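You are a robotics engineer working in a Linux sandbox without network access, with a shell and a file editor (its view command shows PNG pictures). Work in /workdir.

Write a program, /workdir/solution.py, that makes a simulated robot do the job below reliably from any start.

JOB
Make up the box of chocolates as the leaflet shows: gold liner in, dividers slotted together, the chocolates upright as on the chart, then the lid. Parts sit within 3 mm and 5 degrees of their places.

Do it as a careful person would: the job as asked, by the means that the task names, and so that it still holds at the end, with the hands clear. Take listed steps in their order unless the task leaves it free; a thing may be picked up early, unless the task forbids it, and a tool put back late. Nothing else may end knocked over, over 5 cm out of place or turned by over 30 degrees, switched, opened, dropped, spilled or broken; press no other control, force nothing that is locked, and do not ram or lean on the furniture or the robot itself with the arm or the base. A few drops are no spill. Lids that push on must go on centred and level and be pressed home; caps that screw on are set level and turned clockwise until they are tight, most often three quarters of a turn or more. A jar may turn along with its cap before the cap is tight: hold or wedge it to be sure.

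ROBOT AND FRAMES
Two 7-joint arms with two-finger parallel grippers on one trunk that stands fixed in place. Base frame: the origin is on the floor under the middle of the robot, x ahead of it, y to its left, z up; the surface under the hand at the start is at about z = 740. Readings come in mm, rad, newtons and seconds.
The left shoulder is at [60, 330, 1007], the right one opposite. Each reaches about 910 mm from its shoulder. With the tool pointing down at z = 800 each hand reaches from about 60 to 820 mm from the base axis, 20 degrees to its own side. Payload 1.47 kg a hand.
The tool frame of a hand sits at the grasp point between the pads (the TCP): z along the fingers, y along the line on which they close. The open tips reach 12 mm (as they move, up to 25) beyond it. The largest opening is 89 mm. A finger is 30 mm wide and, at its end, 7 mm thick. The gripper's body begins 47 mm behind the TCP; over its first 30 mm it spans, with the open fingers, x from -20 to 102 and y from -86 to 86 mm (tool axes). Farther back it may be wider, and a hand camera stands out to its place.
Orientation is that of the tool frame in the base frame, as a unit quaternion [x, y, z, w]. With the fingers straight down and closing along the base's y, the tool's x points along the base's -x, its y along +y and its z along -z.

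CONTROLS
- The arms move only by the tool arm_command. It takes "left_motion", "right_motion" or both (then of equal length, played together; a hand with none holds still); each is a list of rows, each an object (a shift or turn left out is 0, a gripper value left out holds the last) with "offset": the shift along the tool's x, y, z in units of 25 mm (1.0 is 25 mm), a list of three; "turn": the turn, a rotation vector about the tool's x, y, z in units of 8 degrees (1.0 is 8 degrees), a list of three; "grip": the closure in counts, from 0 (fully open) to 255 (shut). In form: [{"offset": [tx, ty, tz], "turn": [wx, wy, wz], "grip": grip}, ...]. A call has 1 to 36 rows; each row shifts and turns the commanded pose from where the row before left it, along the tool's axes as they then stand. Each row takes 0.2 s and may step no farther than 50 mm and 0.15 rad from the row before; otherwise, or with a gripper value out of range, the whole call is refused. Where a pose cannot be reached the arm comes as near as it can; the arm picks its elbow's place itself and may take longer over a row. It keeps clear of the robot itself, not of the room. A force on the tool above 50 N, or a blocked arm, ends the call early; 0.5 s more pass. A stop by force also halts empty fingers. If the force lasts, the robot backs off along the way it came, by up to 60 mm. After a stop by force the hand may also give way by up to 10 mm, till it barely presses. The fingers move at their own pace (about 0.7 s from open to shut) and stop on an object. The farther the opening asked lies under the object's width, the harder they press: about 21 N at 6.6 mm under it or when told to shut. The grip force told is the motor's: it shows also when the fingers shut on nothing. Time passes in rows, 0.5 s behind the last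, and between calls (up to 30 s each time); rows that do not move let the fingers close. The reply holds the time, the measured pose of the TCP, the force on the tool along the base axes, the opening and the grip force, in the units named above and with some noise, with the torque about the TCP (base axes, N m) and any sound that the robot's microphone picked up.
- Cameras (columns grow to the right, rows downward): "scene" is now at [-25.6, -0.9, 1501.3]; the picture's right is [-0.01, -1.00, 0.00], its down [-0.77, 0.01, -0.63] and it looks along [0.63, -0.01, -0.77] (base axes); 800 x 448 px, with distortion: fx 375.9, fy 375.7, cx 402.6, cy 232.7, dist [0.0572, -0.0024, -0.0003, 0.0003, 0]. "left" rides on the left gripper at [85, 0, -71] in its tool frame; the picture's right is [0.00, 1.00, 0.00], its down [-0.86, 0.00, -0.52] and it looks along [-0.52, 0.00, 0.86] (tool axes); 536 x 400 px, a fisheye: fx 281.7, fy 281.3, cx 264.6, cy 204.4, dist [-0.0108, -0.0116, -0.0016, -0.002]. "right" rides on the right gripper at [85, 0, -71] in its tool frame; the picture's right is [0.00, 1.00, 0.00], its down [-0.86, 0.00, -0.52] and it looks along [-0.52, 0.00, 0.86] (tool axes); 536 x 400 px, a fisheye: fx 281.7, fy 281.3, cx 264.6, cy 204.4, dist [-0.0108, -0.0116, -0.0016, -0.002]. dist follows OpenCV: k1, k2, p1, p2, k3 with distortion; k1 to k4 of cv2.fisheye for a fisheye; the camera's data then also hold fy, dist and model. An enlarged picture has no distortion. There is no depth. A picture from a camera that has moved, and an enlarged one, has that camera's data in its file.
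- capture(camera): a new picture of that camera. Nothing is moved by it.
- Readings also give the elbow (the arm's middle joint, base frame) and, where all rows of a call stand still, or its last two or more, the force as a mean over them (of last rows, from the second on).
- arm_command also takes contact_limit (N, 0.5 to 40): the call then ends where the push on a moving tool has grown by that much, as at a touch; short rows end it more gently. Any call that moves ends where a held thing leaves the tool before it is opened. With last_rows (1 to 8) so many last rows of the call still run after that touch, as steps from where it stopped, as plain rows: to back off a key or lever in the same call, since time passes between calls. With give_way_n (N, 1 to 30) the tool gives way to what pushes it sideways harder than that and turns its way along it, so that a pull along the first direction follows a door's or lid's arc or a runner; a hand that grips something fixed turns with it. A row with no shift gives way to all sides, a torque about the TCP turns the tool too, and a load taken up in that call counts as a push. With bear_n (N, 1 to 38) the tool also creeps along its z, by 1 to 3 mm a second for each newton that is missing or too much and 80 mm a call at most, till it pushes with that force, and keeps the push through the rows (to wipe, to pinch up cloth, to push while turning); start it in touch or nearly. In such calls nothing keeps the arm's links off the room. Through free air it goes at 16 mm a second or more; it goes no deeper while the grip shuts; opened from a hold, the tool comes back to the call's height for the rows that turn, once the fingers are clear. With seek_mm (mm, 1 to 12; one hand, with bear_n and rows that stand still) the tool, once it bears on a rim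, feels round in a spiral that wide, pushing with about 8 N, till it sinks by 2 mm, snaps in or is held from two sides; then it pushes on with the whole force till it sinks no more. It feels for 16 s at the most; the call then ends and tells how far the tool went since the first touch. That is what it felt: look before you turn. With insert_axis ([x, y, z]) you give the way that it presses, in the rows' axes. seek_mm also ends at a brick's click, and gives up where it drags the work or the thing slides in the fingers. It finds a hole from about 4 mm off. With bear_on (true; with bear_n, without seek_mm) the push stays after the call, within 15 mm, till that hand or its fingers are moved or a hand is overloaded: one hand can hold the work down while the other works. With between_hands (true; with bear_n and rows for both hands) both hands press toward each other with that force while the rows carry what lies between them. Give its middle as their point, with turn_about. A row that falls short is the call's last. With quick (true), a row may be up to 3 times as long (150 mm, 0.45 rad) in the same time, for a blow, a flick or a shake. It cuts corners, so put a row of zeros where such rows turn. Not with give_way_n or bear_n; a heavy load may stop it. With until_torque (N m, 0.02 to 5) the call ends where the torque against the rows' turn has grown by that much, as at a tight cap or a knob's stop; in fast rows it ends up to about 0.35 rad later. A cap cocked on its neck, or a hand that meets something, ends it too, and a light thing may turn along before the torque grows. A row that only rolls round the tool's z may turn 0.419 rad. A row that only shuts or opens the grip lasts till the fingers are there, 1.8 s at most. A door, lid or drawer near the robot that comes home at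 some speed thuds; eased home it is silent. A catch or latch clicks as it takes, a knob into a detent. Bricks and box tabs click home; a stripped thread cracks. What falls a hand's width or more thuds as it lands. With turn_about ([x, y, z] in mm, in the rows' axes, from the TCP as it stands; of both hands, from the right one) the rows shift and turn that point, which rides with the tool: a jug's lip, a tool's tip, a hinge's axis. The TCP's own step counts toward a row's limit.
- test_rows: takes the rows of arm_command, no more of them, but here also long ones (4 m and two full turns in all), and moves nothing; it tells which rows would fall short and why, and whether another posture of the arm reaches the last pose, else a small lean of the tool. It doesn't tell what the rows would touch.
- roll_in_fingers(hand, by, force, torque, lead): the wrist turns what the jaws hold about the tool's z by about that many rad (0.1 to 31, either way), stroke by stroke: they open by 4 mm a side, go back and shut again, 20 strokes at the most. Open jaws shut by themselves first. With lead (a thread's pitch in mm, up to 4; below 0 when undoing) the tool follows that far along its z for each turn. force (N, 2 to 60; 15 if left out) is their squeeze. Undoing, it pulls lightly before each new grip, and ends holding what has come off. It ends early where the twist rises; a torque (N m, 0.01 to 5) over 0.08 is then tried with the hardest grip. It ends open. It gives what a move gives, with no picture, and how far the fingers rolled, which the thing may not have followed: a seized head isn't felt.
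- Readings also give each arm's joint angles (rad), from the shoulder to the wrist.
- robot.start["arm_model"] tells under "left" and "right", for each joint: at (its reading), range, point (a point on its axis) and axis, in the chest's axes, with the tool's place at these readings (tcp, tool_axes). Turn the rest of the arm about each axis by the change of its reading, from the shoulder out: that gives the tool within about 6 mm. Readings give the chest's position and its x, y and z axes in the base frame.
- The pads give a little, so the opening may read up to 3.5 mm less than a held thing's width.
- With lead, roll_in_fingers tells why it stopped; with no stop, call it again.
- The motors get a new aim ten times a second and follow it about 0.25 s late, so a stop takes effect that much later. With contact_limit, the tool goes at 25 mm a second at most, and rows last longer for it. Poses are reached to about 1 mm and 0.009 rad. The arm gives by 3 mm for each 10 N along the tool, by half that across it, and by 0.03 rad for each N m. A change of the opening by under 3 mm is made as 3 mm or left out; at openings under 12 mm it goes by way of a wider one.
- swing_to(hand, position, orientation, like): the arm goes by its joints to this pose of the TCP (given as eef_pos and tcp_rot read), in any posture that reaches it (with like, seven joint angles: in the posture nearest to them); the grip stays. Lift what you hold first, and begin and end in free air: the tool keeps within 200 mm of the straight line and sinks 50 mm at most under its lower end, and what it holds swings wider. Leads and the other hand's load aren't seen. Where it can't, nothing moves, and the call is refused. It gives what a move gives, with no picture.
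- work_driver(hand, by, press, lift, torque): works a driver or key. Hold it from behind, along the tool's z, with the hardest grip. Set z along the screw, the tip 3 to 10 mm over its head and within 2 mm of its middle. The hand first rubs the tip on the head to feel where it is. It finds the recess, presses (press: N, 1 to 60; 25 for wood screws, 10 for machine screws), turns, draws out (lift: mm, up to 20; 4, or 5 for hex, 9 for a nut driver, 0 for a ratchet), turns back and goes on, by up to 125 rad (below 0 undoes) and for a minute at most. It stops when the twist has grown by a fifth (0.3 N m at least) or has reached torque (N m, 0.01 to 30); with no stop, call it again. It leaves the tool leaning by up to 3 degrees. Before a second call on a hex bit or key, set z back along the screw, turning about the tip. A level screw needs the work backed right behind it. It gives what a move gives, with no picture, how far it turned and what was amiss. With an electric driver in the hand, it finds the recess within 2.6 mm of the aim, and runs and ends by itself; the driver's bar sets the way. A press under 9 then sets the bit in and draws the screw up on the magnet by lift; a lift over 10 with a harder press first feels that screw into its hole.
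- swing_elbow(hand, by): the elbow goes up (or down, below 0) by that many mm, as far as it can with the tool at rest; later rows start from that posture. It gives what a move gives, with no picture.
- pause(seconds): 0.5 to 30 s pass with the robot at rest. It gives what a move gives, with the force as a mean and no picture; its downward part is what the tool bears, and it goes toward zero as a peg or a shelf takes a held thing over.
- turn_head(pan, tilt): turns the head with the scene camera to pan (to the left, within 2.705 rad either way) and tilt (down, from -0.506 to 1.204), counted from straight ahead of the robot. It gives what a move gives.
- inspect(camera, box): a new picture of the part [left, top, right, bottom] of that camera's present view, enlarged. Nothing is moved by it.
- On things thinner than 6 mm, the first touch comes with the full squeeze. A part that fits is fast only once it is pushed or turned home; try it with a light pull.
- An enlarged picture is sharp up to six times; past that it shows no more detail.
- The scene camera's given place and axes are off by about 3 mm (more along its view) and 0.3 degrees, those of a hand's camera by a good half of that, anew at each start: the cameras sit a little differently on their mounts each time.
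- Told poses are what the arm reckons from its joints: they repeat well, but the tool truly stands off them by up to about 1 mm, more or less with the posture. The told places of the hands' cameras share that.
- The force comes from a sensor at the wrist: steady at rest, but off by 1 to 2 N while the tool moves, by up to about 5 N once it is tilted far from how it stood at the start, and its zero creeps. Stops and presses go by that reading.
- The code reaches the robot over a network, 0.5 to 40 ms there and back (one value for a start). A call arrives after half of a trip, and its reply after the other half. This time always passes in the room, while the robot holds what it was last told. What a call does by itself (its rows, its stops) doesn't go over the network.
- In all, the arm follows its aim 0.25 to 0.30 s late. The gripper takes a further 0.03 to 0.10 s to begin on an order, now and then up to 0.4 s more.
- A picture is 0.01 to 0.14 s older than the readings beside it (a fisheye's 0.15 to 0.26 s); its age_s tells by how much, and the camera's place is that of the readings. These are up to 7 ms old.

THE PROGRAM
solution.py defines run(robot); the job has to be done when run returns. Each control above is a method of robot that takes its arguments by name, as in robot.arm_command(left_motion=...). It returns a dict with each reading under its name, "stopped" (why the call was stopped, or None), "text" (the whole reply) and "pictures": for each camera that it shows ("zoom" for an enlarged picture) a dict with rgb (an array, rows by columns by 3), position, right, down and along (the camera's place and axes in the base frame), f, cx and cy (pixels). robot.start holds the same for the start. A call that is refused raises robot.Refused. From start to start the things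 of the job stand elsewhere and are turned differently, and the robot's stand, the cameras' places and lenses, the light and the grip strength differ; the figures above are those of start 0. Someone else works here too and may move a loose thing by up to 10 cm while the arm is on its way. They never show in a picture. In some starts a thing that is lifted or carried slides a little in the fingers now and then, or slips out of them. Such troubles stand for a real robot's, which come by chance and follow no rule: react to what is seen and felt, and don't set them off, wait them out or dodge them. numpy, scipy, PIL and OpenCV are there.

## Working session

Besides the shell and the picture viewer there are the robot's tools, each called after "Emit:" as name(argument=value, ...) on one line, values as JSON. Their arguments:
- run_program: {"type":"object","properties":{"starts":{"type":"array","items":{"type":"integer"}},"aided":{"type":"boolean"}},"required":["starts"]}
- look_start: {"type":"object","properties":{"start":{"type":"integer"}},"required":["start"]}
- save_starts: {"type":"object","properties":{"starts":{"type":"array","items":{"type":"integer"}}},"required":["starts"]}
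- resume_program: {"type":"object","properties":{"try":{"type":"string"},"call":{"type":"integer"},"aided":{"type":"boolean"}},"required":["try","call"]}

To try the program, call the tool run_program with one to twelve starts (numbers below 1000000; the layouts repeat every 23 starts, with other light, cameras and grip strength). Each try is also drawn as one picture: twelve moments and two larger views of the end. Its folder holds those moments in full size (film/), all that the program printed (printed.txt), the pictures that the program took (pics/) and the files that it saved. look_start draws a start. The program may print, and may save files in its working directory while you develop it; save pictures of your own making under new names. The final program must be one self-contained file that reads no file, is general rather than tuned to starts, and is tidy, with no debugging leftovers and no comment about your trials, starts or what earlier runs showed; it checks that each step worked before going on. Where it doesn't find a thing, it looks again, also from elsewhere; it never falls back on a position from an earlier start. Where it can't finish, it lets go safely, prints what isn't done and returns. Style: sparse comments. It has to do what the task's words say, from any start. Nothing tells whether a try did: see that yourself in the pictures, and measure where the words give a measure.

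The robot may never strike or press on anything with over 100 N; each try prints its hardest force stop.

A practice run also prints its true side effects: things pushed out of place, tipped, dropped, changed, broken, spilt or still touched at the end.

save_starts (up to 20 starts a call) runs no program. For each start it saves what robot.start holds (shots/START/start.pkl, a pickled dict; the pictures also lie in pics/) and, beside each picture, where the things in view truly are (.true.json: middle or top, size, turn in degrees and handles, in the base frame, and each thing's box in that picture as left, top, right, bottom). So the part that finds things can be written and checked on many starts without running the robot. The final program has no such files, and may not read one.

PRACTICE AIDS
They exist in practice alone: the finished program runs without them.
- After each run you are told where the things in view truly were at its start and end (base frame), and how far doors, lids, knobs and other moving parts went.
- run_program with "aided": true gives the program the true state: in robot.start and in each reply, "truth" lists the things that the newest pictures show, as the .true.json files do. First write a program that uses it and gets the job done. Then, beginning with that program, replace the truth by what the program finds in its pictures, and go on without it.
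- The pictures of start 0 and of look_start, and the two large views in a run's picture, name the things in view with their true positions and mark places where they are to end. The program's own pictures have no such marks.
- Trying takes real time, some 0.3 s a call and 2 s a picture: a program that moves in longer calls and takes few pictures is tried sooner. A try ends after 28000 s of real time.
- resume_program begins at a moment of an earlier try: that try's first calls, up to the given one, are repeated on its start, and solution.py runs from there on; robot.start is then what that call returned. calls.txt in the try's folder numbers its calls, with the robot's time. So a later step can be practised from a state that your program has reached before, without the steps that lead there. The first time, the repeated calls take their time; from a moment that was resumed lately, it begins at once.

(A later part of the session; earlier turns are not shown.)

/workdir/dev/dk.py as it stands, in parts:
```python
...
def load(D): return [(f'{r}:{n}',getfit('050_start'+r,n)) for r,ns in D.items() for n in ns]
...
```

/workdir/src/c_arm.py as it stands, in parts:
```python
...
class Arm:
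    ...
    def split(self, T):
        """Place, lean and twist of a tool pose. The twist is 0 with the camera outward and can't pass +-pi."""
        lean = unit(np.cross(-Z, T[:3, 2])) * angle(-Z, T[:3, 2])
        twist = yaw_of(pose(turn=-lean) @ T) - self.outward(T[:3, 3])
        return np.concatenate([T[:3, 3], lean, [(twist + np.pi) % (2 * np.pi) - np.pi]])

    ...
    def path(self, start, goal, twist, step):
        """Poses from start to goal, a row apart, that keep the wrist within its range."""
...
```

Emit:
run_program(starts=[192,193,194,195,196,197,198,199,200,201,202,203])

```text
start 192: the program ran to its end; ended at 995 s after 689 calls; force stops 0; side effects: none; picture: runs/053_start192/film.png
truly, at the start (base frame, mm): red box bottom middle [685.0, 30.0, 754.0], turned -90.0 degrees; gold liner middle [837.0, 280.0, 758.0], turned -90.0 degrees; long divider middle [720.0, -230.0, 762.0], turned -90.0 degrees; long divider middle [750.0, -230.0, 762.0], turned -90.0 degrees; short divider middle [630.0, -230.0, 762.0], turned -90.0 degrees; short divider middle [660.0, -230.0, 762.0], turned -90.0 degrees; short divider middle [690.0, -230.0, 762.0], turned -90.0 degrees; raspberry chocolate middle [726.0, 257.0, 758.0], turned -132.0 degrees; white chocolate middle [566.0, 289.0, 755.0], turned -33.0 degrees; green tea chocolate middle [502.0, 21.0, 750.0], turned 24.0 degrees; dark chocolate middle [660.0, 425.0, 758.0], turned -90.0 degrees; gold foil chocolate middle [620.0, 157.0, 758.0], turned 119.0 degrees; strawberry chocolate middle [733.0, 329.0, 758.0], turned -8.0 degrees; strawberry chocolate middle [716.0, 378.0, 758.0], turned 10.0 degrees; gold foil chocolate middle [834.0, 10.0, 760.0], turned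 -105.0 degrees; dark chocolate middle [779.0, 447.0, 758.0], turned -67.0 degrees
truly, at the end (base frame, mm): red box bottom middle [392.0, 0.0, 746.0], turned -90.0 degrees; gold liner middle [393.0, 0.0, 753.0], turned -90.0 degrees; long divider middle [372.0, 0.0, 755.0], turned -90.0 degrees; long divider middle [414.0, 0.0, 755.0], turned -90.0 degrees; short divider middle [393.0, 42.0, 755.0], turned 180.0 degrees; short divider middle [393.0, -42.0, 755.0], turned 180.0 degrees; short divider middle [393.0, 0.0, 755.0], turned 180.0 degrees; raspberry chocolate middle [351.0, -64.0, 756.0], turned -179.0 degrees; white chocolate middle [434.0, 20.0, 756.0], turned -69.0 degrees; green tea chocolate middle [435.0, -21.0, 756.0], turned 26.0 degrees; dark chocolate middle [351.0, 62.0, 756.0], turned -123.0 degrees; gold foil chocolate middle [392.0, 62.0, 756.0], turned 97.0 degrees; strawberry chocolate middle [393.0, 20.0, 756.0], turned -55.0 degrees; strawberry chocolate middle [393.0, -22.0, 756.0], turned -35.0 degrees; green tea chocolate middle [352.0, 20.0, 756.0], turned 163.0 degrees; white chocolate middle [350.0, -22.0, 756.0], turned 78.0 degrees
Looking again, as the chocolate slipped in the fingers.
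Looking again, as the chocolate slipped in the fingers.
The box is made up.

start 193: the program ran to its end; ended at 1043 s after 650 calls; force stops 0; side effects: none; picture: runs/053_start193/film.png
truly, at the start (base frame, mm): red box bottom middle [570.0, 50.0, 754.0], turned -6.0 degrees; gold liner middle [837.0, 230.0, 758.0], turned -90.0 degrees; long divider middle [720.0, -280.0, 762.0], turned -90.0 degrees; long divider middle [750.0, -280.0, 762.0], turned -90.0 degrees; short divider middle [630.0, -280.0, 762.0], turned -90.0 degrees; short divider middle [660.0, -280.0, 762.0], turned -90.0 degrees; short divider middle [690.0, -280.0, 762.0], turned -90.0 degrees; raspberry chocolate middle [499.0, 174.0, 750.0], turned 54.0 degrees; white chocolate middle [602.0, 313.0, 758.0], turned 10.0 degrees; green tea chocolate middle [601.0, 206.0, 758.0], turned 18.0 degrees; dark chocolate middle [660.0, 375.0, 758.0], turned -90.0 degrees; gold foil chocolate middle [597.0, 153.0, 758.0], turned 91.0 degrees; strawberry chocolate middle [504.0, 274.0, 750.0], turned -36.0 degrees; strawberry chocolate middle [717.0, 334.0, 758.0], turned 164.0 degrees; gold foil chocolate middle [895.0, -80.0, 760.0], turned 170.0 degrees; dark chocolate middle [845.0, 373.0, 758.0], turned 126.0 degrees
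truly, at the end (base frame, mm): red box bottom middle [452.0, -1.0, 746.0], turned -90.0 degrees; gold liner middle [453.0, -1.0, 753.0], turned -90.0 degrees; long divider middle [432.0, -1.0, 755.0], turned -90.0 degrees; long divider middle [474.0, -1.0, 755.0], turned -90.0 degrees; short divider middle [453.0, 41.0, 755.0], turned 180.0 degrees; short divider middle [454.0, -43.0, 755.0], turned 180.0 degrees; short divider middle [453.0, -1.0, 755.0], turned 180.0 degrees; raspberry chocolate middle [495.0, 61.0, 756.0], turned 43.0 degrees; white chocolate middle [411.0, -22.0, 756.0], turned -31.0 degrees; green tea chocolate middle [495.0, -23.0, 756.0], turned -8.0 degrees; dark chocolate middle [411.0, 62.0, 756.0], turned -132.0 degrees; gold foil chocolate middle [453.0, 62.0, 756.0], turned 69.0 degrees; strawberry chocolate middle [453.0, 19.0, 756.0], turned -64.0 degrees; strawberry chocolate middle [453.0, -23.0, 756.0], turned 128.0 degrees; dark chocolate middle [495.0, -65.0, 756.0], turned 78.0 degrees; green tea chocolate middle [412.0, 19.0, 756.0], turned 180.0 degrees
The box is made up.

start 194: the program ran to its end; ended at 892 s after 632 calls; force stops 0; side effects: none; picture: runs/053_start194/film.png
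truly, at the start (base frame, mm): red box bottom middle [565.0, 18.0, 754.0], turned 28.0 degrees; gold liner middle [806.0, 326.0, 758.0], turned 6.0 degrees; long divider middle [620.0, -230.0, 762.0], turned -90.0 degrees; long divider middle [650.0, -230.0, 762.0], turned -90.0 degrees; short divider middle [530.0, -230.0, 762.0], turned -90.0 degrees; short divider middle [560.0, -230.0, 762.0], turned -90.0 degrees; short divider middle [590.0, -230.0, 762.0], turned -90.0 degrees; raspberry chocolate middle [519.0, 206.0, 758.0], turned -64.0 degrees; white chocolate middle [337.0, 321.0, 750.0], turned -169.0 degrees; green tea chocolate middle [486.0, 150.0, 758.0], turned -2.0 degrees; dark chocolate middle [560.0, 425.0, 758.0], turned -90.0 degrees; gold foil chocolate middle [367.0, 104.0, 750.0], turned -160.0 degrees; strawberry chocolate middle [622.0, 329.0, 758.0], turned -112.0 degrees; strawberry chocolate middle [509.0, 316.0, 758.0], turned -147.0 degrees; gold foil chocolate middle [721.0, 158.0, 758.0], turned -96.0 degrees; dark chocolate middle [665.0, 393.0, 758.0], turned 175.0 degrees
truly, at the end (base frame, mm): red box bottom middle [567.0, 0.0, 754.0], turned 90.0 degrees; gold liner middle [566.0, 1.0, 761.0], turned 90.0 degrees; long divider middle [546.0, 1.0, 763.0], turned -90.0 degrees; long divider middle [588.0, 1.0, 763.0], turned -90.0 degrees; short divider middle [567.0, 44.0, 763.0], turned -180.0 degrees; short divider middle [566.0, -41.0, 763.0], turned 180.0 degrees; short divider middle [566.0, 1.0, 763.0], turned -180.0 degrees; raspberry chocolate middle [610.0, 64.0, 764.0], turned -78.0 degrees; white chocolate middle [525.0, -20.0, 764.0], turned 157.0 degrees; green tea chocolate middle [524.0, 22.0, 764.0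], turned -18.0 degrees; dark chocolate middle [609.0, -62.0, 764.0], turned -129.0 degrees; gold foil chocolate middle [567.0, 64.0, 764.0], turned -148.0 degrees; strawberry chocolate middle [567.0, -20.0, 764.0], turned -147.0 degrees; strawberry chocolate middle [567.0, 21.0, 764.0], turned -175.0 degrees; gold foil chocolate middle [566.0, -62.0, 764.0], turned -105.0 degrees; dark chocolate middle [524.0, 62.0, 764.0], turned 136.0 degrees
Looking again, as the chocolate is not in the fingers.
The box is made up.

start 195: the program ran to its end; ended at 901 s after 607 calls; force stops 0; side effects: none; picture: runs/053_start195/film.png
truly, at the start (base frame, mm): red box bottom middle [640.0, 63.0, 755.0], turned -104.0 degrees; gold liner middle [787.0, 330.0, 758.0], turned -90.0 degrees; long divider middle [670.0, -180.0, 762.0], turned -90.0 degrees; long divider middle [700.0, -180.0, 762.0], turned -90.0 degrees; short divider middle [580.0, -180.0, 762.0], turned -90.0 degrees; short divider middle [610.0, -180.0, 762.0], turned -90.0 degrees; short divider middle [640.0, -180.0, 762.0], turned -90.0 degrees; raspberry chocolate middle [610.0, 263.0, 758.0], turned -90.0 degrees; white chocolate middle [558.0, 352.0, 758.0], turned 139.0 degrees; green tea chocolate middle [434.0, 180.0, 750.0], turned -90.0 degrees; dark chocolate middle [580.0, 496.0, 758.0], turned -30.0 degrees; gold foil chocolate middle [469.0, 124.0, 750.0], turned 166.0 degrees; strawberry chocolate middle [609.0, 417.0, 758.0], turned -156.0 degrees; strawberry chocolate middle [610.0, 350.0, 758.0], turned -122.0 degrees; gold foil chocolate middle [806.0, 141.0, 760.0], turned 106.0 degrees; dark chocolate middle [780.0, 494.0, 758.0], turned 89.0 degrees
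truly, at the end (base frame, mm): red box bottom middle [433.0, -7.0, 746.0], turned -90.0 degrees; gold liner middle [433.0, -7.0, 753.0], turned -90.0 degrees; long divider middle [413.0, -7.0, 755.0], turned -90.0 degrees; long divider middle [455.0, -7.0, 755.0], turned -90.0 degrees; short divider middle [434.0, 35.0, 755.0], turned 180.0 degrees; short divider middle [433.0, -49.0, 755.0], turned 179.0 degrees; short divider middle [434.0, -7.0, 755.0], turned 179.0 degrees; raspberry chocolate middle [476.0, 55.0, 756.0], turned -116.0 degrees; white chocolate middle [475.0, 13.0, 756.0], turned 101.0 degrees; green tea chocolate middle [392.0, 14.0, 756.0], turned -117.0 degrees; dark chocolate middle [392.0, 57.0, 756.0], turned -85.0 degrees; gold foil chocolate middle [434.0, 55.0, 756.0], turned 168.0 degrees; strawberry chocolate middle [434.0, -28.0, 756.0], turned 155.0 degrees; strawberry chocolate middle [434.0, 15.0, 756.0], turned -167.0 degrees; gold foil chocolate middle [434.0, -71.0, 756.0], turned 77.0 degrees; dark chocolate middle [475.0, -70.0, 756.0], turned 30.0 degrees
The box is made up.

start 196: the program ran to its end; ended at 835 s after 601 calls; force stops 0; side effects: none; picture: runs/053_start196/film.png
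truly, at the start (base frame, mm): red box bottom middle [438.0, -38.0, 752.0], turned -86.0 degrees; gold liner middle [737.0, 230.0, 758.0], turned -90.0 degrees; long divider middle [620.0, -280.0, 762.0], turned -90.0 degrees; long divider middle [650.0, -280.0, 762.0], turned -90.0 degrees; short divider middle [530.0, -280.0, 762.0], turned -90.0 degrees; short divider middle [560.0, -280.0, 762.0], turned -90.0 degrees; short divider middle [590.0, -280.0, 762.0], turned -90.0 degrees; raspberry chocolate middle [613.0, 205.0, 758.0], turned 133.0 degrees; white chocolate middle [363.0, 230.0, 750.0], turned -30.0 degrees; green tea chocolate middle [570.0, 46.0, 758.0], turned -106.0 degrees; dark chocolate middle [560.0, 375.0, 758.0], turned -90.0 degrees; gold foil chocolate middle [476.0, 86.0, 758.0], turned 36.0 degrees; strawberry chocolate middle [537.0, 242.0, 758.0], turned 118.0 degrees; strawberry chocolate middle [450.0, 239.0, 750.0], turned 178.0 degrees; gold foil chocolate middle [761.0, 70.0, 760.0], turned 156.0 degrees; dark chocolate middle [649.0, 380.0, 758.0], turned 83.0 degrees
truly, at the end (base frame, mm): red box bottom middle [369.0, 2.0, 746.0], turned -90.0 degrees; gold liner middle [369.0, 1.0, 753.0], turned -90.0 degrees; long divider middle [348.0, 2.0, 755.0], turned -90.0 degrees; long divider middle [390.0, 2.0, 755.0], turned -90.0 degrees; short divider middle [369.0, 44.0, 755.0], turned 180.0 degrees; short divider middle [369.0, -40.0, 755.0], turned 180.0 degrees; short divider middle [370.0, 1.0, 755.0], turned 180.0 degrees; raspberry chocolate middle [411.0, 64.0, 756.0], turned 105.0 degrees; white chocolate middle [410.0, 23.0, 756.0], turned -48.0 degrees; green tea chocolate middle [411.0, -20.0, 756.0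], turned -126.0 degrees; dark chocolate middle [328.0, 64.0, 756.0], turned -139.0 degrees; gold foil chocolate middle [370.0, 65.0, 756.0], turned 23.0 degrees; strawberry chocolate middle [369.0, -19.0, 756.0], turned 79.0 degrees; strawberry chocolate middle [369.0, 23.0, 756.0], turned 143.0 degrees; gold foil chocolate middle [369.0, -61.0, 756.0], turned 116.0 degrees; dark chocolate middle [411.0, -62.0, 756.0], turned 25.0 degrees
The box is made up.

start 197: the program ran to its end; ended at 913 s after 645 calls; force stops 0; side effects: none; picture: runs/053_start197/film.png
truly, at the start (base frame, mm): red box bottom middle [635.0, -120.0, 754.0], turned -90.0 degrees; gold liner middle [787.0, 130.0, 758.0], turned -90.0 degrees; long divider middle [670.0, -380.0, 762.0], turned -90.0 degrees; long divider middle [700.0, -380.0, 762.0], turned -90.0 degrees; short divider middle [580.0, -380.0, 762.0], turned -90.0 degrees; short divider middle [610.0, -380.0, 762.0], turned -90.0 degrees; short divider middle [640.0, -380.0, 762.0], turned -90.0 degrees; raspberry chocolate middle [610.0, 63.0, 758.0], turned -90.0 degrees; white chocolate middle [397.0, 149.0, 750.0], turned -98.0 degrees; green tea chocolate middle [591.0, 11.0, 758.0], turned 168.0 degrees; dark chocolate middle [560.0, 290.0, 758.0], turned -36.0 degrees; gold foil chocolate middle [530.0, -92.0, 758.0], turned 57.0 degrees; strawberry chocolate middle [595.0, 146.0, 758.0], turned 0.0 degrees; strawberry chocolate middle [668.0, 137.0, 758.0], turned -115.0 degrees; gold foil chocolate middle [781.0, -114.0, 760.0], turned -25.0 degrees; dark chocolate middle [748.0, 271.0, 758.0], turned -134.0 degrees
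truly, at the end (base frame, mm): red box bottom middle [422.0, -18.0, 746.0], turned -90.0 degrees; gold liner middle [422.0, -18.0, 753.0], turned -90.0 degrees; long divider middle [401.0, -18.0, 755.0], turned 90.0 degrees; long divider middle [443.0, -18.0, 755.0], turned 90.0 degrees; short divider middle [422.0, 24.0, 755.0], turned 0.0 degrees; short divider middle [423.0, -60.0, 755.0], turned 0.0 degrees; short divider middle [422.0, -17.0, 755.0], turned 0.0 degrees; raspberry chocolate middle [464.0, 45.0, 756.0], turned -93.0 degrees; white chocolate middle [381.0, -40.0, 756.0], turned -120.0 degrees; green tea chocolate middle [464.0, -40.0, 756.0], turned 153.0 degrees; dark chocolate middle [380.0, 45.0, 756.0], turned -69.0 degrees; gold foil chocolate middle [423.0, -82.0, 756.0], turned 67.0 degrees; strawberry chocolate middle [423.0, 2.0, 756.0], turned -31.0 degrees; strawberry chocolate middle [422.0, -40.0, 756.0], turned -146.0 degrees; gold foil chocolate middle [422.0, 45.0, 756.0], turned 9.0 degrees; dark chocolate middle [464.0, -81.0, 756.0], turned -163.0 degrees
The box is made up.

start 198: the program ran to its end; ended at 951 s after 658 calls; force stops 0; side effects: none; picture: runs/053_start198/film.png
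truly, at the start (base frame, mm): red box bottom middle [620.0, 82.0, 754.0], turned -78.0 degrees; gold liner middle [787.0, 330.0, 758.0], turned -90.0 degrees; long divider middle [670.0, -180.0, 762.0], turned -90.0 degrees; long divider middle [700.0, -180.0, 762.0], turned -90.0 degrees; short divider middle [580.0, -180.0, 762.0], turned -90.0 degrees; short divider middle [610.0, -180.0, 762.0], turned -90.0 degrees; short divider middle [640.0, -180.0, 762.0], turned -90.0 degrees; raspberry chocolate middle [580.0, 272.0, 758.0], turned -122.0 degrees; white chocolate middle [668.0, 428.0, 758.0], turned -176.0 degrees; green tea chocolate middle [462.0, 126.0, 750.0], turned 117.0 degrees; dark chocolate middle [610.0, 475.0, 758.0], turned -90.0 degrees; gold foil chocolate middle [463.0, 70.0, 750.0], turned 30.0 degrees; strawberry chocolate middle [580.0, 330.0, 758.0], turned -109.0 degrees; strawberry chocolate middle [516.0, 457.0, 755.0], turned 34.0 degrees; gold foil chocolate middle [799.0, 188.0, 758.0], turned -39.0 degrees; dark chocolate middle [763.0, 483.0, 758.0], turned -25.0 degrees
truly, at the end (base frame, mm): red box bottom middle [435.0, -54.0, 746.0], turned -90.0 degrees; gold liner middle [435.0, -54.0, 753.0], turned 91.0 degrees; long divider middle [456.0, -53.0, 755.0], turned -89.0 degrees; long divider middle [414.0, -54.0, 755.0], turned -89.0 degrees; short divider middle [436.0, -96.0, 755.0], turned -179.0 degrees; short divider middle [435.0, -11.0, 755.0], turned -179.0 degrees; short divider middle [435.0, -54.0, 755.0], turned -179.0 degrees; raspberry chocolate middle [476.0, 9.0, 756.0], turned -157.0 degrees; white chocolate middle [393.0, -75.0, 756.0], turned 123.0 degrees; green tea chocolate middle [392.0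, -34.0, 756.0], turned 113.0 degrees; dark chocolate middle [392.0, 9.0, 756.0], turned -145.0 degrees; gold foil chocolate middle [434.0, 9.0, 756.0], turned 16.0 degrees; strawberry chocolate middle [435.0, -33.0, 756.0], turned -151.0 degrees; strawberry chocolate middle [435.0, -75.0, 756.0], turned -12.0 degrees; gold foil chocolate middle [436.0, -117.0, 756.0], turned -72.0 degrees; dark chocolate middle [478.0, -116.0, 756.0], turned -84.0 degrees
Looking again, as a chocolate is not where it was.
The box is made up.

start 199: the program ran to its end; ended at 1139 s after 777 calls; force stops 0; side effects: none; picture: runs/053_start199/film.png
truly, at the start (base frame, mm): red box bottom middle [585.0, -1.0, 756.0], turned 69.0 degrees; gold liner middle [737.0, 280.0, 758.0], turned -90.0 degrees; long divider middle [620.0, -230.0, 762.0], turned -90.0 degrees; long divider middle [650.0, -230.0, 762.0], turned -90.0 degrees; short divider middle [530.0, -230.0, 762.0], turned -90.0 degrees; short divider middle [560.0, -230.0, 762.0], turned -90.0 degrees; short divider middle [590.0, -230.0, 762.0], turned -90.0 degrees; raspberry chocolate middle [506.0, 225.0, 758.0], turned -23.0 degrees; white chocolate middle [477.0, 352.0, 758.0], turned 125.0 degrees; green tea chocolate middle [589.0, 261.0, 758.0], turned -52.0 degrees; dark chocolate middle [499.0, 438.0, 758.0], turned 139.0 degrees; gold foil chocolate middle [367.0, 84.0, 750.0], turned 90.0 degrees; strawberry chocolate middle [556.0, 357.0, 758.0], turned 98.0 degrees; strawberry chocolate middle [496.0, 292.0, 758.0], turned -122.0 degrees; gold foil chocolate middle [775.0, 8.0, 760.0], turned -34.0 degrees; dark chocolate middle [597.0, 444.0, 758.0], turned 78.0 degrees
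truly, at the end (base frame, mm): red box bottom middle [567.0, 0.0, 754.0], turned 90.0 degrees; gold liner middle [568.0, 0.0, 761.0], turned -90.0 degrees; long divider middle [547.0, 0.0, 763.0], turned -90.0 degrees; long divider middle [589.0, 0.0, 763.0], turned -90.0 degrees; short divider middle [568.0, 42.0, 763.0], turned 180.0 degrees; short divider middle [568.0, -42.0, 763.0], turned 180.0 degrees; short divider middle [568.0, 0.0, 763.0], turned 0.0 degrees; raspberry chocolate middle [525.0, -63.0, 764.0], turned -56.0 degrees; white chocolate middle [526.0, -21.0, 764.0], turned 87.0 degrees; green tea chocolate middle [610.0, -21.0, 764.0], turned -84.0 degrees; dark chocolate middle [527.0, 63.0, 764.0], turned 95.0 degrees; gold foil chocolate middle [566.0, -64.0, 764.0], turned 59.0 degrees; strawberry chocolate middle [569.0, 21.0, 764.0], turned 69.0 degrees; strawberry chocolate middle [567.0, -21.0, 764.0], turned -154.0 degrees; dark chocolate middle [609.0, -63.0, 764.0], turned 19.0 degrees; green tea chocolate middle [526.0, 21.0, 764.0], turned -3.0 degrees
Looking again, as the short divider slipped in the fingers.
Looking again, as no hand can take the short divider.
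Looking again, as no hand can take the short divider.
Looking again, as the chocolate slipped in the fingers.
Looking again, as the chocolate slipped in the fingers.
The box is made up.

start 200: the program ran to its end; ended at 1020 s after 712 calls; force stops 0; side effects: none; picture: runs/053_start200/film.png
truly, at the start (base frame, mm): red box bottom middle [635.0, -20.0, 754.0], turned -90.0 degrees; gold liner middle [787.0, 230.0, 758.0], turned -90.0 degrees; long divider middle [670.0, -280.0, 762.0], turned -90.0 degrees; long divider middle [700.0, -280.0, 762.0], turned -90.0 degrees; short divider middle [580.0, -280.0, 762.0], turned -90.0 degrees; short divider middle [610.0, -280.0, 762.0], turned -90.0 degrees; short divider middle [640.0, -280.0, 762.0], turned -90.0 degrees; raspberry chocolate middle [536.0, 153.0, 758.0], turned 164.0 degrees; white chocolate middle [611.0, 358.0, 758.0], turned 0.0 degrees; green tea chocolate middle [473.0, 132.0, 750.0], turned -127.0 degrees; dark chocolate middle [565.0, 395.0, 758.0], turned 94.0 degrees; gold foil chocolate middle [585.0, 211.0, 758.0], turned -81.0 degrees; strawberry chocolate middle [559.0, 327.0, 758.0], turned 64.0 degrees; strawberry chocolate middle [673.0, 246.0, 758.0], turned 137.0 degrees; gold foil chocolate middle [802.0, -5.0, 760.0], turned 122.0 degrees; dark chocolate middle [670.0, 375.0, 758.0], turned -90.0 degrees
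truly, at the end (base frame, mm): red box bottom middle [434.0, -65.0, 746.0], turned -90.0 degrees; gold liner middle [434.0, -64.0, 753.0], turned -90.0 degrees; long divider middle [413.0, -64.0, 755.0], turned -90.0 degrees; long divider middle [455.0, -64.0, 755.0], turned -90.0 degrees; short divider middle [434.0, -22.0, 755.0], turned 180.0 degrees; short divider middle [434.0, -106.0, 755.0], turned 180.0 degrees; short divider middle [434.0, -64.0, 755.0], turned -180.0 degrees; raspberry chocolate middle [476.0, 0.0, 756.0], turned 141.0 degrees; white chocolate middle [392.0, -85.0, 756.0], turned -54.0 degrees; green tea chocolate middle [476.0, -85.0, 756.0], turned -151.0 degrees; dark chocolate middle [391.0, -1.0, 756.0], turned 53.0 degrees; gold foil chocolate middle [433.0, -2.0, 756.0], turned -91.0 degrees; strawberry chocolate middle [434.0, -85.0, 756.0], turned 9.0 degrees; strawberry chocolate middle [433.0, -43.0, 756.0], turned 96.0 degrees; gold foil chocolate middle [434.0, -126.0, 756.0], turned 132.0 degrees; dark chocolate middle [476.0, -127.0, 756.0], turned -142.0 degrees
Looking again, as a chocolate is not where it was.
Looking again, as the chocolate slipped in the fingers.
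Looking again, as the lid slipped in the fingers.
The box is made up.

start 201: the program ran to its end; ended at 958 s after 667 calls; force stops 0; side effects: none; picture: runs/053_start201/film.png
truly, at the start (base frame, mm): red box bottom middle [603.0, 21.0, 754.0], turned -26.0 degrees; gold liner middle [787.0, 280.0, 758.0], turned -90.0 degrees; long divider middle [670.0, -230.0, 762.0], turned -90.0 degrees; long divider middle [700.0, -230.0, 762.0], turned -90.0 degrees; short divider middle [580.0, -230.0, 762.0], turned -90.0 degrees; short divider middle [610.0, -230.0, 762.0], turned -90.0 degrees; short divider middle [640.0, -230.0, 762.0], turned -90.0 degrees; raspberry chocolate middle [564.0, 150.0, 758.0], turned 90.0 degrees; white chocolate middle [546.0, 320.0, 758.0], turned -65.0 degrees; green tea chocolate middle [534.0, 250.0, 758.0], turned 131.0 degrees; dark chocolate middle [551.0, 450.0, 758.0], turned -169.0 degrees; gold foil chocolate middle [612.0, 270.0, 758.0], turned 154.0 degrees; strawberry chocolate middle [538.0, 381.0, 758.0], turned 86.0 degrees; strawberry chocolate middle [640.0, 326.0, 758.0], turned -85.0 degrees; gold foil chocolate middle [780.0, -87.0, 758.0], turned 46.0 degrees; dark chocolate middle [768.0, 414.0, 758.0], turned 155.0 degrees
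truly, at the end (base frame, mm): red box bottom middle [434.0, -74.0, 746.0], turned -90.0 degrees; gold liner middle [434.0, -73.0, 753.0], turned -90.0 degrees; long divider middle [413.0, -73.0, 755.0], turned -89.0 degrees; long divider middle [455.0, -73.0, 755.0], turned -90.0 degrees; short divider middle [434.0, -31.0, 755.0], turned -179.0 degrees; short divider middle [435.0, -115.0, 755.0], turned -179.0 degrees; short divider middle [434.0, -73.0, 755.0], turned -179.0 degrees; raspberry chocolate middle [475.0, -10.0, 756.0], turned 65.0 degrees; white chocolate middle [475.0, -52.0, 756.0], turned -104.0 degrees; green tea chocolate middle [477.0, -94.0, 756.0], turned 107.0 degrees; dark chocolate middle [392.0, -10.0, 756.0], turned 124.0 degrees; gold foil chocolate middle [434.0, -137.0, 756.0], turned 107.0 degrees; strawberry chocolate middle [434.0, -94.0, 756.0], turned 31.0 degrees; strawberry chocolate middle [434.0, -52.0, 756.0], turned -134.0 degrees; gold foil chocolate middle [434.0, -10.0, 756.0], turned 5.0 degrees; dark chocolate middle [477.0, -136.0, 756.0], turned 102.0 degrees
The box is made up.

start 202: the program ran to its end; ended at 1163 s after 786 calls; force stops 0; side effects: none; picture: runs/053_start202/film.png
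truly, at the start (base frame, mm): red box bottom middle [635.0, 30.0, 754.0], turned -90.0 degrees; gold liner middle [787.0, 280.0, 758.0], turned -90.0 degrees; long divider middle [670.0, -230.0, 762.0], turned -90.0 degrees; long divider middle [700.0, -230.0, 762.0], turned -90.0 degrees; short divider middle [580.0, -230.0, 762.0], turned -90.0 degrees; short divider middle [610.0, -230.0, 762.0], turned -90.0 degrees; short divider middle [640.0, -230.0, 762.0], turned -90.0 degrees; raspberry chocolate middle [408.0, 219.0, 750.0], turned 153.0 degrees; white chocolate middle [512.0, 346.0, 754.0], turned 33.0 degrees; green tea chocolate middle [649.0, 259.0, 758.0], turned -126.0 degrees; dark chocolate middle [610.0, 425.0, 758.0], turned -90.0 degrees; gold foil chocolate middle [422.0, 48.0, 750.0], turned 76.0 degrees; strawberry chocolate middle [512.0, 415.0, 754.0], turned -143.0 degrees; strawberry chocolate middle [589.0, 308.0, 758.0], turned -43.0 degrees; gold foil chocolate middle [735.0, 93.0, 760.0], turned 107.0 degrees; dark chocolate middle [793.0, 398.0, 758.0], turned -52.0 degrees
truly, at the end (base frame, mm): red box bottom middle [434.0, -77.0, 746.0], turned -90.0 degrees; gold liner middle [434.0, -77.0, 753.0], turned -90.0 degrees; long divider middle [413.0, -77.0, 755.0], turned -90.0 degrees; long divider middle [455.0, -77.0, 755.0], turned -90.0 degrees; short divider middle [434.0, -35.0, 755.0], turned 180.0 degrees; short divider middle [434.0, -119.0, 755.0], turned -180.0 degrees; short divider middle [433.0, -77.0, 755.0], turned -180.0 degrees; raspberry chocolate middle [476.0, -14.0, 756.0], turned 133.0 degrees; white chocolate middle [476.0, -55.0, 756.0], turned -7.0 degrees; green tea chocolate middle [476.0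, -98.0, 756.0], turned -161.0 degrees; dark chocolate middle [392.0, -14.0, 756.0], turned -142.0 degrees; gold foil chocolate middle [434.0, -14.0, 756.0], turned 65.0 degrees; strawberry chocolate middle [434.0, -98.0, 756.0], turned 164.0 degrees; strawberry chocolate middle [434.0, -56.0, 756.0], turned -85.0 degrees; dark chocolate middle [475.0, -140.0, 756.0], turned -106.0 degrees; green tea chocolate middle [391.0, -56.0, 756.0], turned -77.0 degrees
Looking again, as the box is not in the fingers.
Looking again, as the long divider slipped in the fingers.
Looking again, as the long divider was askew in the fingers.
Looking again, as the short divider slipped in the fingers.
The box is made up.

start 203: the program ran to its end; ended at 1224 s after 799 calls; force stops 0; side effects: none; picture: runs/053_start203/film.png
truly, at the start (base frame, mm): red box bottom middle [544.0, -52.0, 753.0], turned 174.0 degrees; gold liner middle [926.0, 276.0, 758.0], turned 178.0 degrees; long divider middle [720.0, -280.0, 762.0], turned -90.0 degrees; long divider middle [750.0, -280.0, 762.0], turned -90.0 degrees; short divider middle [630.0, -280.0, 762.0], turned -90.0 degrees; short divider middle [660.0, -280.0, 762.0], turned -90.0 degrees; short divider middle [690.0, -280.0, 762.0], turned -90.0 degrees; raspberry chocolate middle [595.0, 67.0, 758.0], turned 151.0 degrees; white chocolate middle [586.0, 294.0, 758.0], turned -76.0 degrees; green tea chocolate middle [703.0, 111.0, 758.0], turned 80.0 degrees; dark chocolate middle [625.0, 397.0, 758.0], turned 67.0 degrees; gold foil chocolate middle [702.0, 170.0, 758.0], turned 90.0 degrees; strawberry chocolate middle [639.0, 341.0, 758.0], turned -10.0 degrees; strawberry chocolate middle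 [708.0, 331.0, 758.0], turned 61.0 degrees; gold foil chocolate middle [790.0, -62.0, 760.0], turned -55.0 degrees; dark chocolate middle [764.0, 398.0, 758.0], turned -115.0 degrees
truly, at the end (base frame, mm): red box bottom middle [453.0, -5.0, 746.0], turned -90.0 degrees; gold liner middle [453.0, -6.0, 753.0], turned 90.0 degrees; long divider middle [432.0, -5.0, 755.0], turned -90.0 degrees; long divider middle [474.0, -5.0, 755.0], turned -90.0 degrees; short divider middle [453.0, 37.0, 755.0], turned 180.0 degrees; short divider middle [453.0, -47.0, 755.0], turned -180.0 degrees; short divider middle [453.0, -6.0, 755.0], turned -180.0 degrees; raspberry chocolate middle [494.0, 57.0, 756.0], turned 145.0 degrees; white chocolate middle [411.0, -26.0, 756.0], turned -118.0 degrees; green tea chocolate middle [410.0, 15.0, 756.0], turned 59.0 degrees; dark chocolate middle [411.0, 57.0, 756.0], turned 27.0 degrees; gold foil chocolate middle [453.0, 57.0, 756.0], turned -4.0 degrees; strawberry chocolate middle [452.0, 16.0, 756.0], turned -45.0 degrees; strawberry chocolate middle [453.0, -27.0, 756.0], turned 14.0 degrees; green tea chocolate middle [495.0, -26.0, 756.0], turned 174.0 degrees; white chocolate middle [495.0, 15.0, 756.0], turned 25.0 degrees
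Looking again, as the short divider slipped in the fingers.
Looking again, as the short divider slipped in the fingers.
Looking again, as a chocolate is not where it was.
Looking again, as the chocolate slipped in the fingers.
Looking again, as the chocolate slipped in the fingers.
The box is made up.
```

```bash
cd /workdir; ls runs/053_start192 runs/053_start192/film; ls runs/053_start192/pics | tail -5; python3 -c "
from PIL import Image
import glob
print(Image.open('runs/053_start192/film.png').size)
for f in sorted(glob.glob('runs/053_start192/film/*.png')): print(f, Image.open(f).size)
"; tail -5 runs/053_start192/calls.txt | cut -c1-300
```

```text
runs/053_start192:
calls.txt
film
film.png
pics
printed.txt
solution.py

runs/053_start192/film:
00_0s.png
01_40s.png
02_81s.png
03_122s.png
04_176s.png
05_253s.png
06_316s.png
07_436s.png
08_602s.png
09_745s.png
10_878s.png
11_995s.png
732_zoom.png
741_zoom.json
741_zoom.png
742_zoom.json
742_zoom.png
(1280, 1000)
runs/053_start192/film/00_0s.png (640, 400)
runs/053_start192/film/01_40s.png (640, 400)
runs/053_start192/film/02_81s.png (640, 400)
runs/053_start192/film/03_122s.png (640, 400)
runs/053_start192/film/04_176s.png (640, 400)
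runs/053_start192/film/05_253s.png (640, 400)
runs/053_start192/film/06_316s.png (640, 400)
runs/053_start192/film/07_436s.png (640, 400)
runs/053_start192/film/08_602s.png (640, 400)
runs/053_start192/film/09_745s.png (640, 400)
runs/053_start192/film/10_878s.png (640, 400)
runs/053_start192/film/11_995s.png (640, 400)
685 988.0 s arm_command
686 990.4 s arm_command
687 990.4 s inspect
688 990.5 s inspect
689 994.8 s arm_command
```

View /workdir/runs/053_start200/film.png

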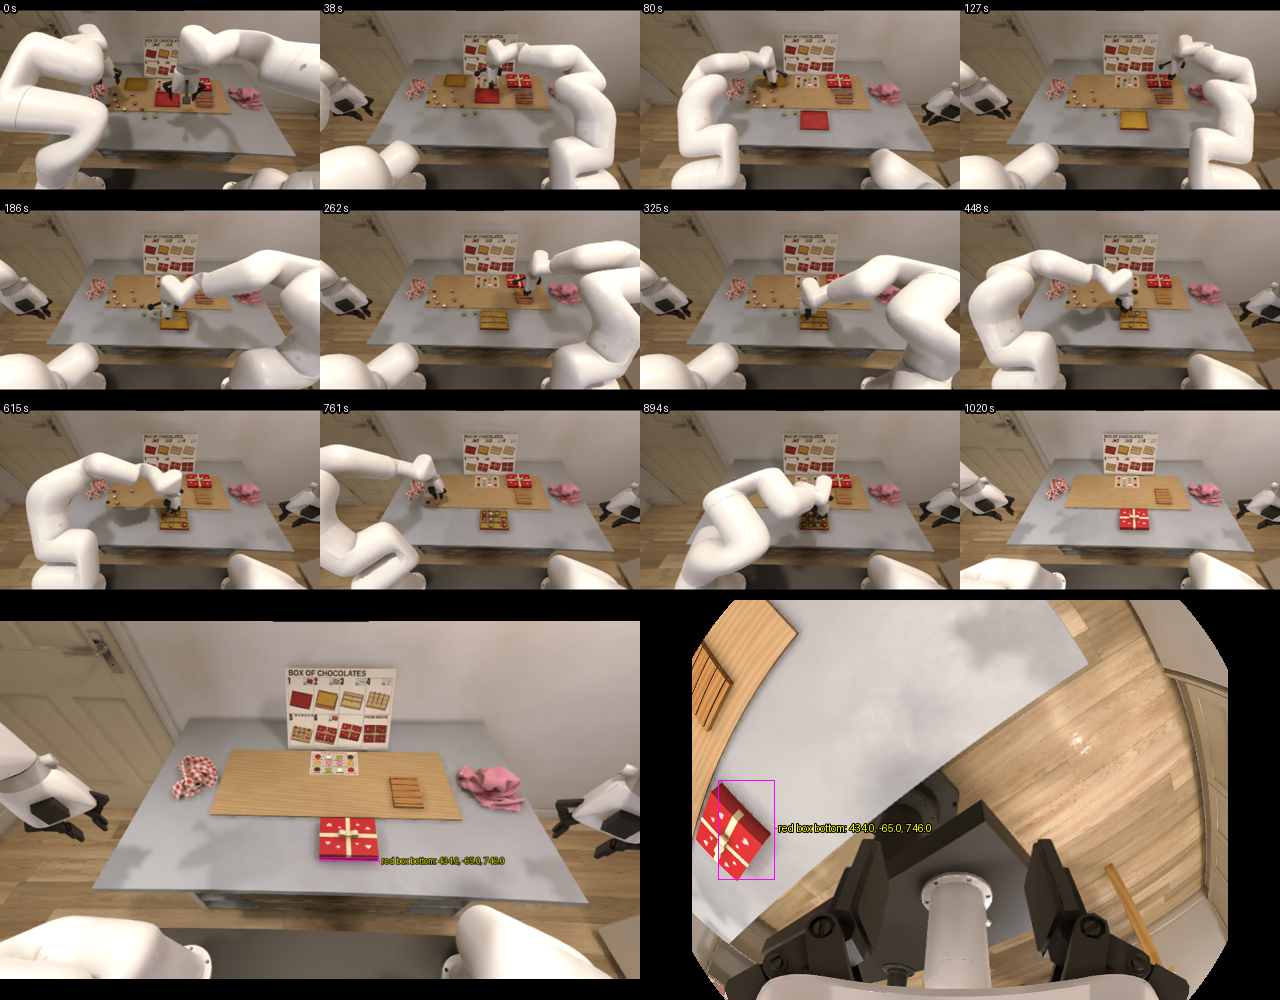

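```bash
cd /workdir; cat > dev/ends.py <<'E'
import sys, glob, os
from PIL import Image, ImageDraw
run = sys.argv[1]
ds = sorted(glob.glob(f'runs/{run}_start*'))
W, H = 400, 300
M = Image.new('RGB', (4 * W, ((len(ds) + 3) // 4) * H))
for i, d in enumerate(ds):
    ps = sorted(glob.glob(d + '/pics/*_zoom.png'), key=lambda p: int(os.path.basename(p).split('_')[0]))
    for k, p in enumerate(ps[-2:]):
        im = Image.open(p).convert('RGB'); im.thumbnail((W // 2, H - 110))
        M.paste(im, (i % 4 * W + k * W // 2, i // 4 * H))
    im = Image.open(sorted(glob.glob(d + '/film/*.png'))[-1]).convert('RGB').crop((100, 160, 540, 290)); im.thumbnail((W, 118))
    M.paste(im, (i % 4 * W, i // 4 * H + H - 118))
    ImageDraw.Draw(M).text((i % 4 * W + 3, i // 4 * H + 3), d.split('start')[-1], fill='yellow')
M.save('/tmp/ends.png')
E
python3 dev/ends.py 053; ls runs/053_start200/pics | tail -60 | tr '\n' ' '; cat runs/053_start200/pics/$(ls runs/053_start200/pics | tail -2 | head -1)
```

```text
695_zoom.json 695_zoom.png 697_zoom.json 697_zoom.png 699_zoom.json 699_zoom.png 700_zoom.json 700_zoom.png 703_zoom.json 703_zoom.png 704_zoom.json 704_zoom.png 719_zoom.json 719_zoom.png 720_zoom.json 720_zoom.png 721_zoom.json 721_zoom.png 722_zoom.json 722_zoom.png 723_zoom.json 723_zoom.png 724_zoom.json 724_zoom.png 726_zoom.json 726_zoom.png 728_zoom.json 728_zoom.png 730_zoom.json 730_zoom.png 732_zoom.json 732_zoom.png 734_zoom.json 734_zoom.png 735_zoom.json 735_zoom.png 738_zoom.json 738_zoom.png 739_zoom.json 739_zoom.png 746_zoom.json 746_zoom.png 747_zoom.json 747_zoom.png 748_zoom.json 748_zoom.png 751_zoom.json 751_zoom.png 752_zoom.json 752_zoom.png 753_zoom.json 753_zoom.png 755_zoom.json 755_zoom.png 756_zoom.json 756_zoom.png 764_zoom.json 764_zoom.png 765_zoom.json 765_zoom.png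 {"position": [482.8, -94.0, 953.8], "right": [-0.0013, -1.0, -0.0043], "down": [-0.8559, -0.0011, 0.5172], "along": [-0.5172, 0.0044, -0.8559], "f": 473.9, "cx": 147.1, "cy": 437.3, "age_s": 0.159}
```

View /tmp/ends.png

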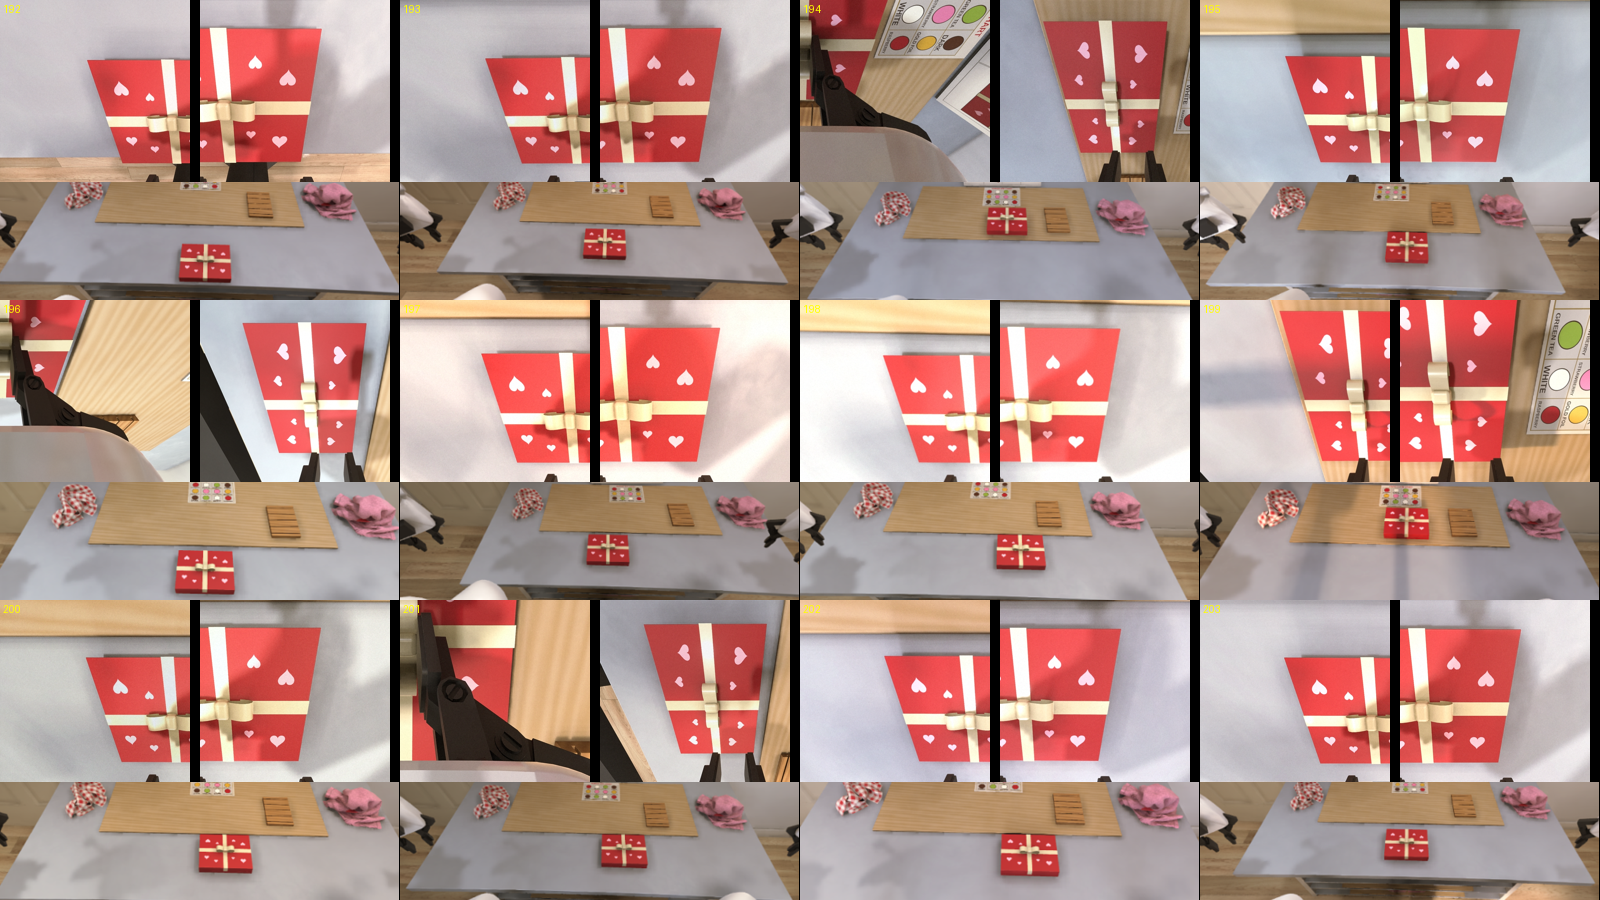

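```bash
cd /workdir; cat > dev/opens.py <<'E'
import sys, glob, os, json, numpy as np, cv2
run = sys.argv[1]; boxes = json.loads(sys.argv[2])
tiles = []
for s, (bx, by, bz) in boxes.items():
    d = f'runs/{run}_start{s}'
    js = sorted(glob.glob(d + '/pics/*_zoom.json'), key=lambda p: int(os.path.basename(p).split('_')[0]))[-110:]
    v, u = np.mgrid[-75:75:0.5, -100:100:0.5]
    P = np.stack([bx - v, by - u, np.full(u.shape, bz + 12.0)], -1)
    groups = []
    for j in js:
        c = json.load(open(j)); im = cv2.imread(j[:-4] + 'png')
        if c['position'][2] > 1300: continue
        L = (P - c['position']) @ np.array([c['right'], c['down'], c['along']]).T
        uv = (c['f'] * L[..., :2] / np.maximum(L[..., 2:], 1) + [c['cx'], c['cy']]).astype(np.float32)
        ok = (uv > 0).all(-1) & (uv < np.array(im.shape[1::-1]) - 1).all(-1)
        r = cv2.remap(im, uv, None, cv2.INTER_LINEAR) * ok[..., None]
        if groups and np.linalg.norm(groups[-1][0] - c['position']) < 1:
            groups[-1][1][ok] = r[ok]
        else: groups.append([np.array(c['position']), r])
    def gold(r):
        b, g, rr = np.moveaxis(np.log(r + 12.0), -1, 0)
        return ((g - b > 0.5) & (rr - g < 0.6)).mean()
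    good = [g for g in groups if gold(g[1]) > 0.2 and (g[1].max(-1) > 0).mean() > 0.93 and g[0][2] - bz > 200 and np.hypot(*(g[0][:2] - [bx, by])) < 110]
    t = good[-1][1].copy() if good else np.zeros((300, 400, 3), np.uint8)
    for x in (-42, 0, 42):
        for y in (-63, -21, 21, 63): cv2.drawMarker(t, (200 + 2 * y, 150 + 2 * x), (255, 255, 0), cv2.MARKER_CROSS, 7)
    cv2.putText(t, s, (2, 14), 0, 0.5, (0, 0, 0), 2); tiles.append(t)
while len(tiles) % 4: tiles.append(0 * tiles[0])
cv2.imwrite('/tmp/opens.png', np.vstack([np.hstack(tiles[i:i + 4]) for i in range(0, len(tiles), 4)]))
E
python3 dev/opens.py 053 '{"192":[392,0,746],"193":[452,-1,746],"194":[567,0,754],"195":[433,-7,746],"196":[369,2,746],"197":[422,-18,746],"198":[435,-54,746],"199":[567,0,754],"200":[434,-65,746],"201":[434,-74,746],"202":[434,-77,746],"203":[453,-5,746]}'
```

```text
(no output)
```

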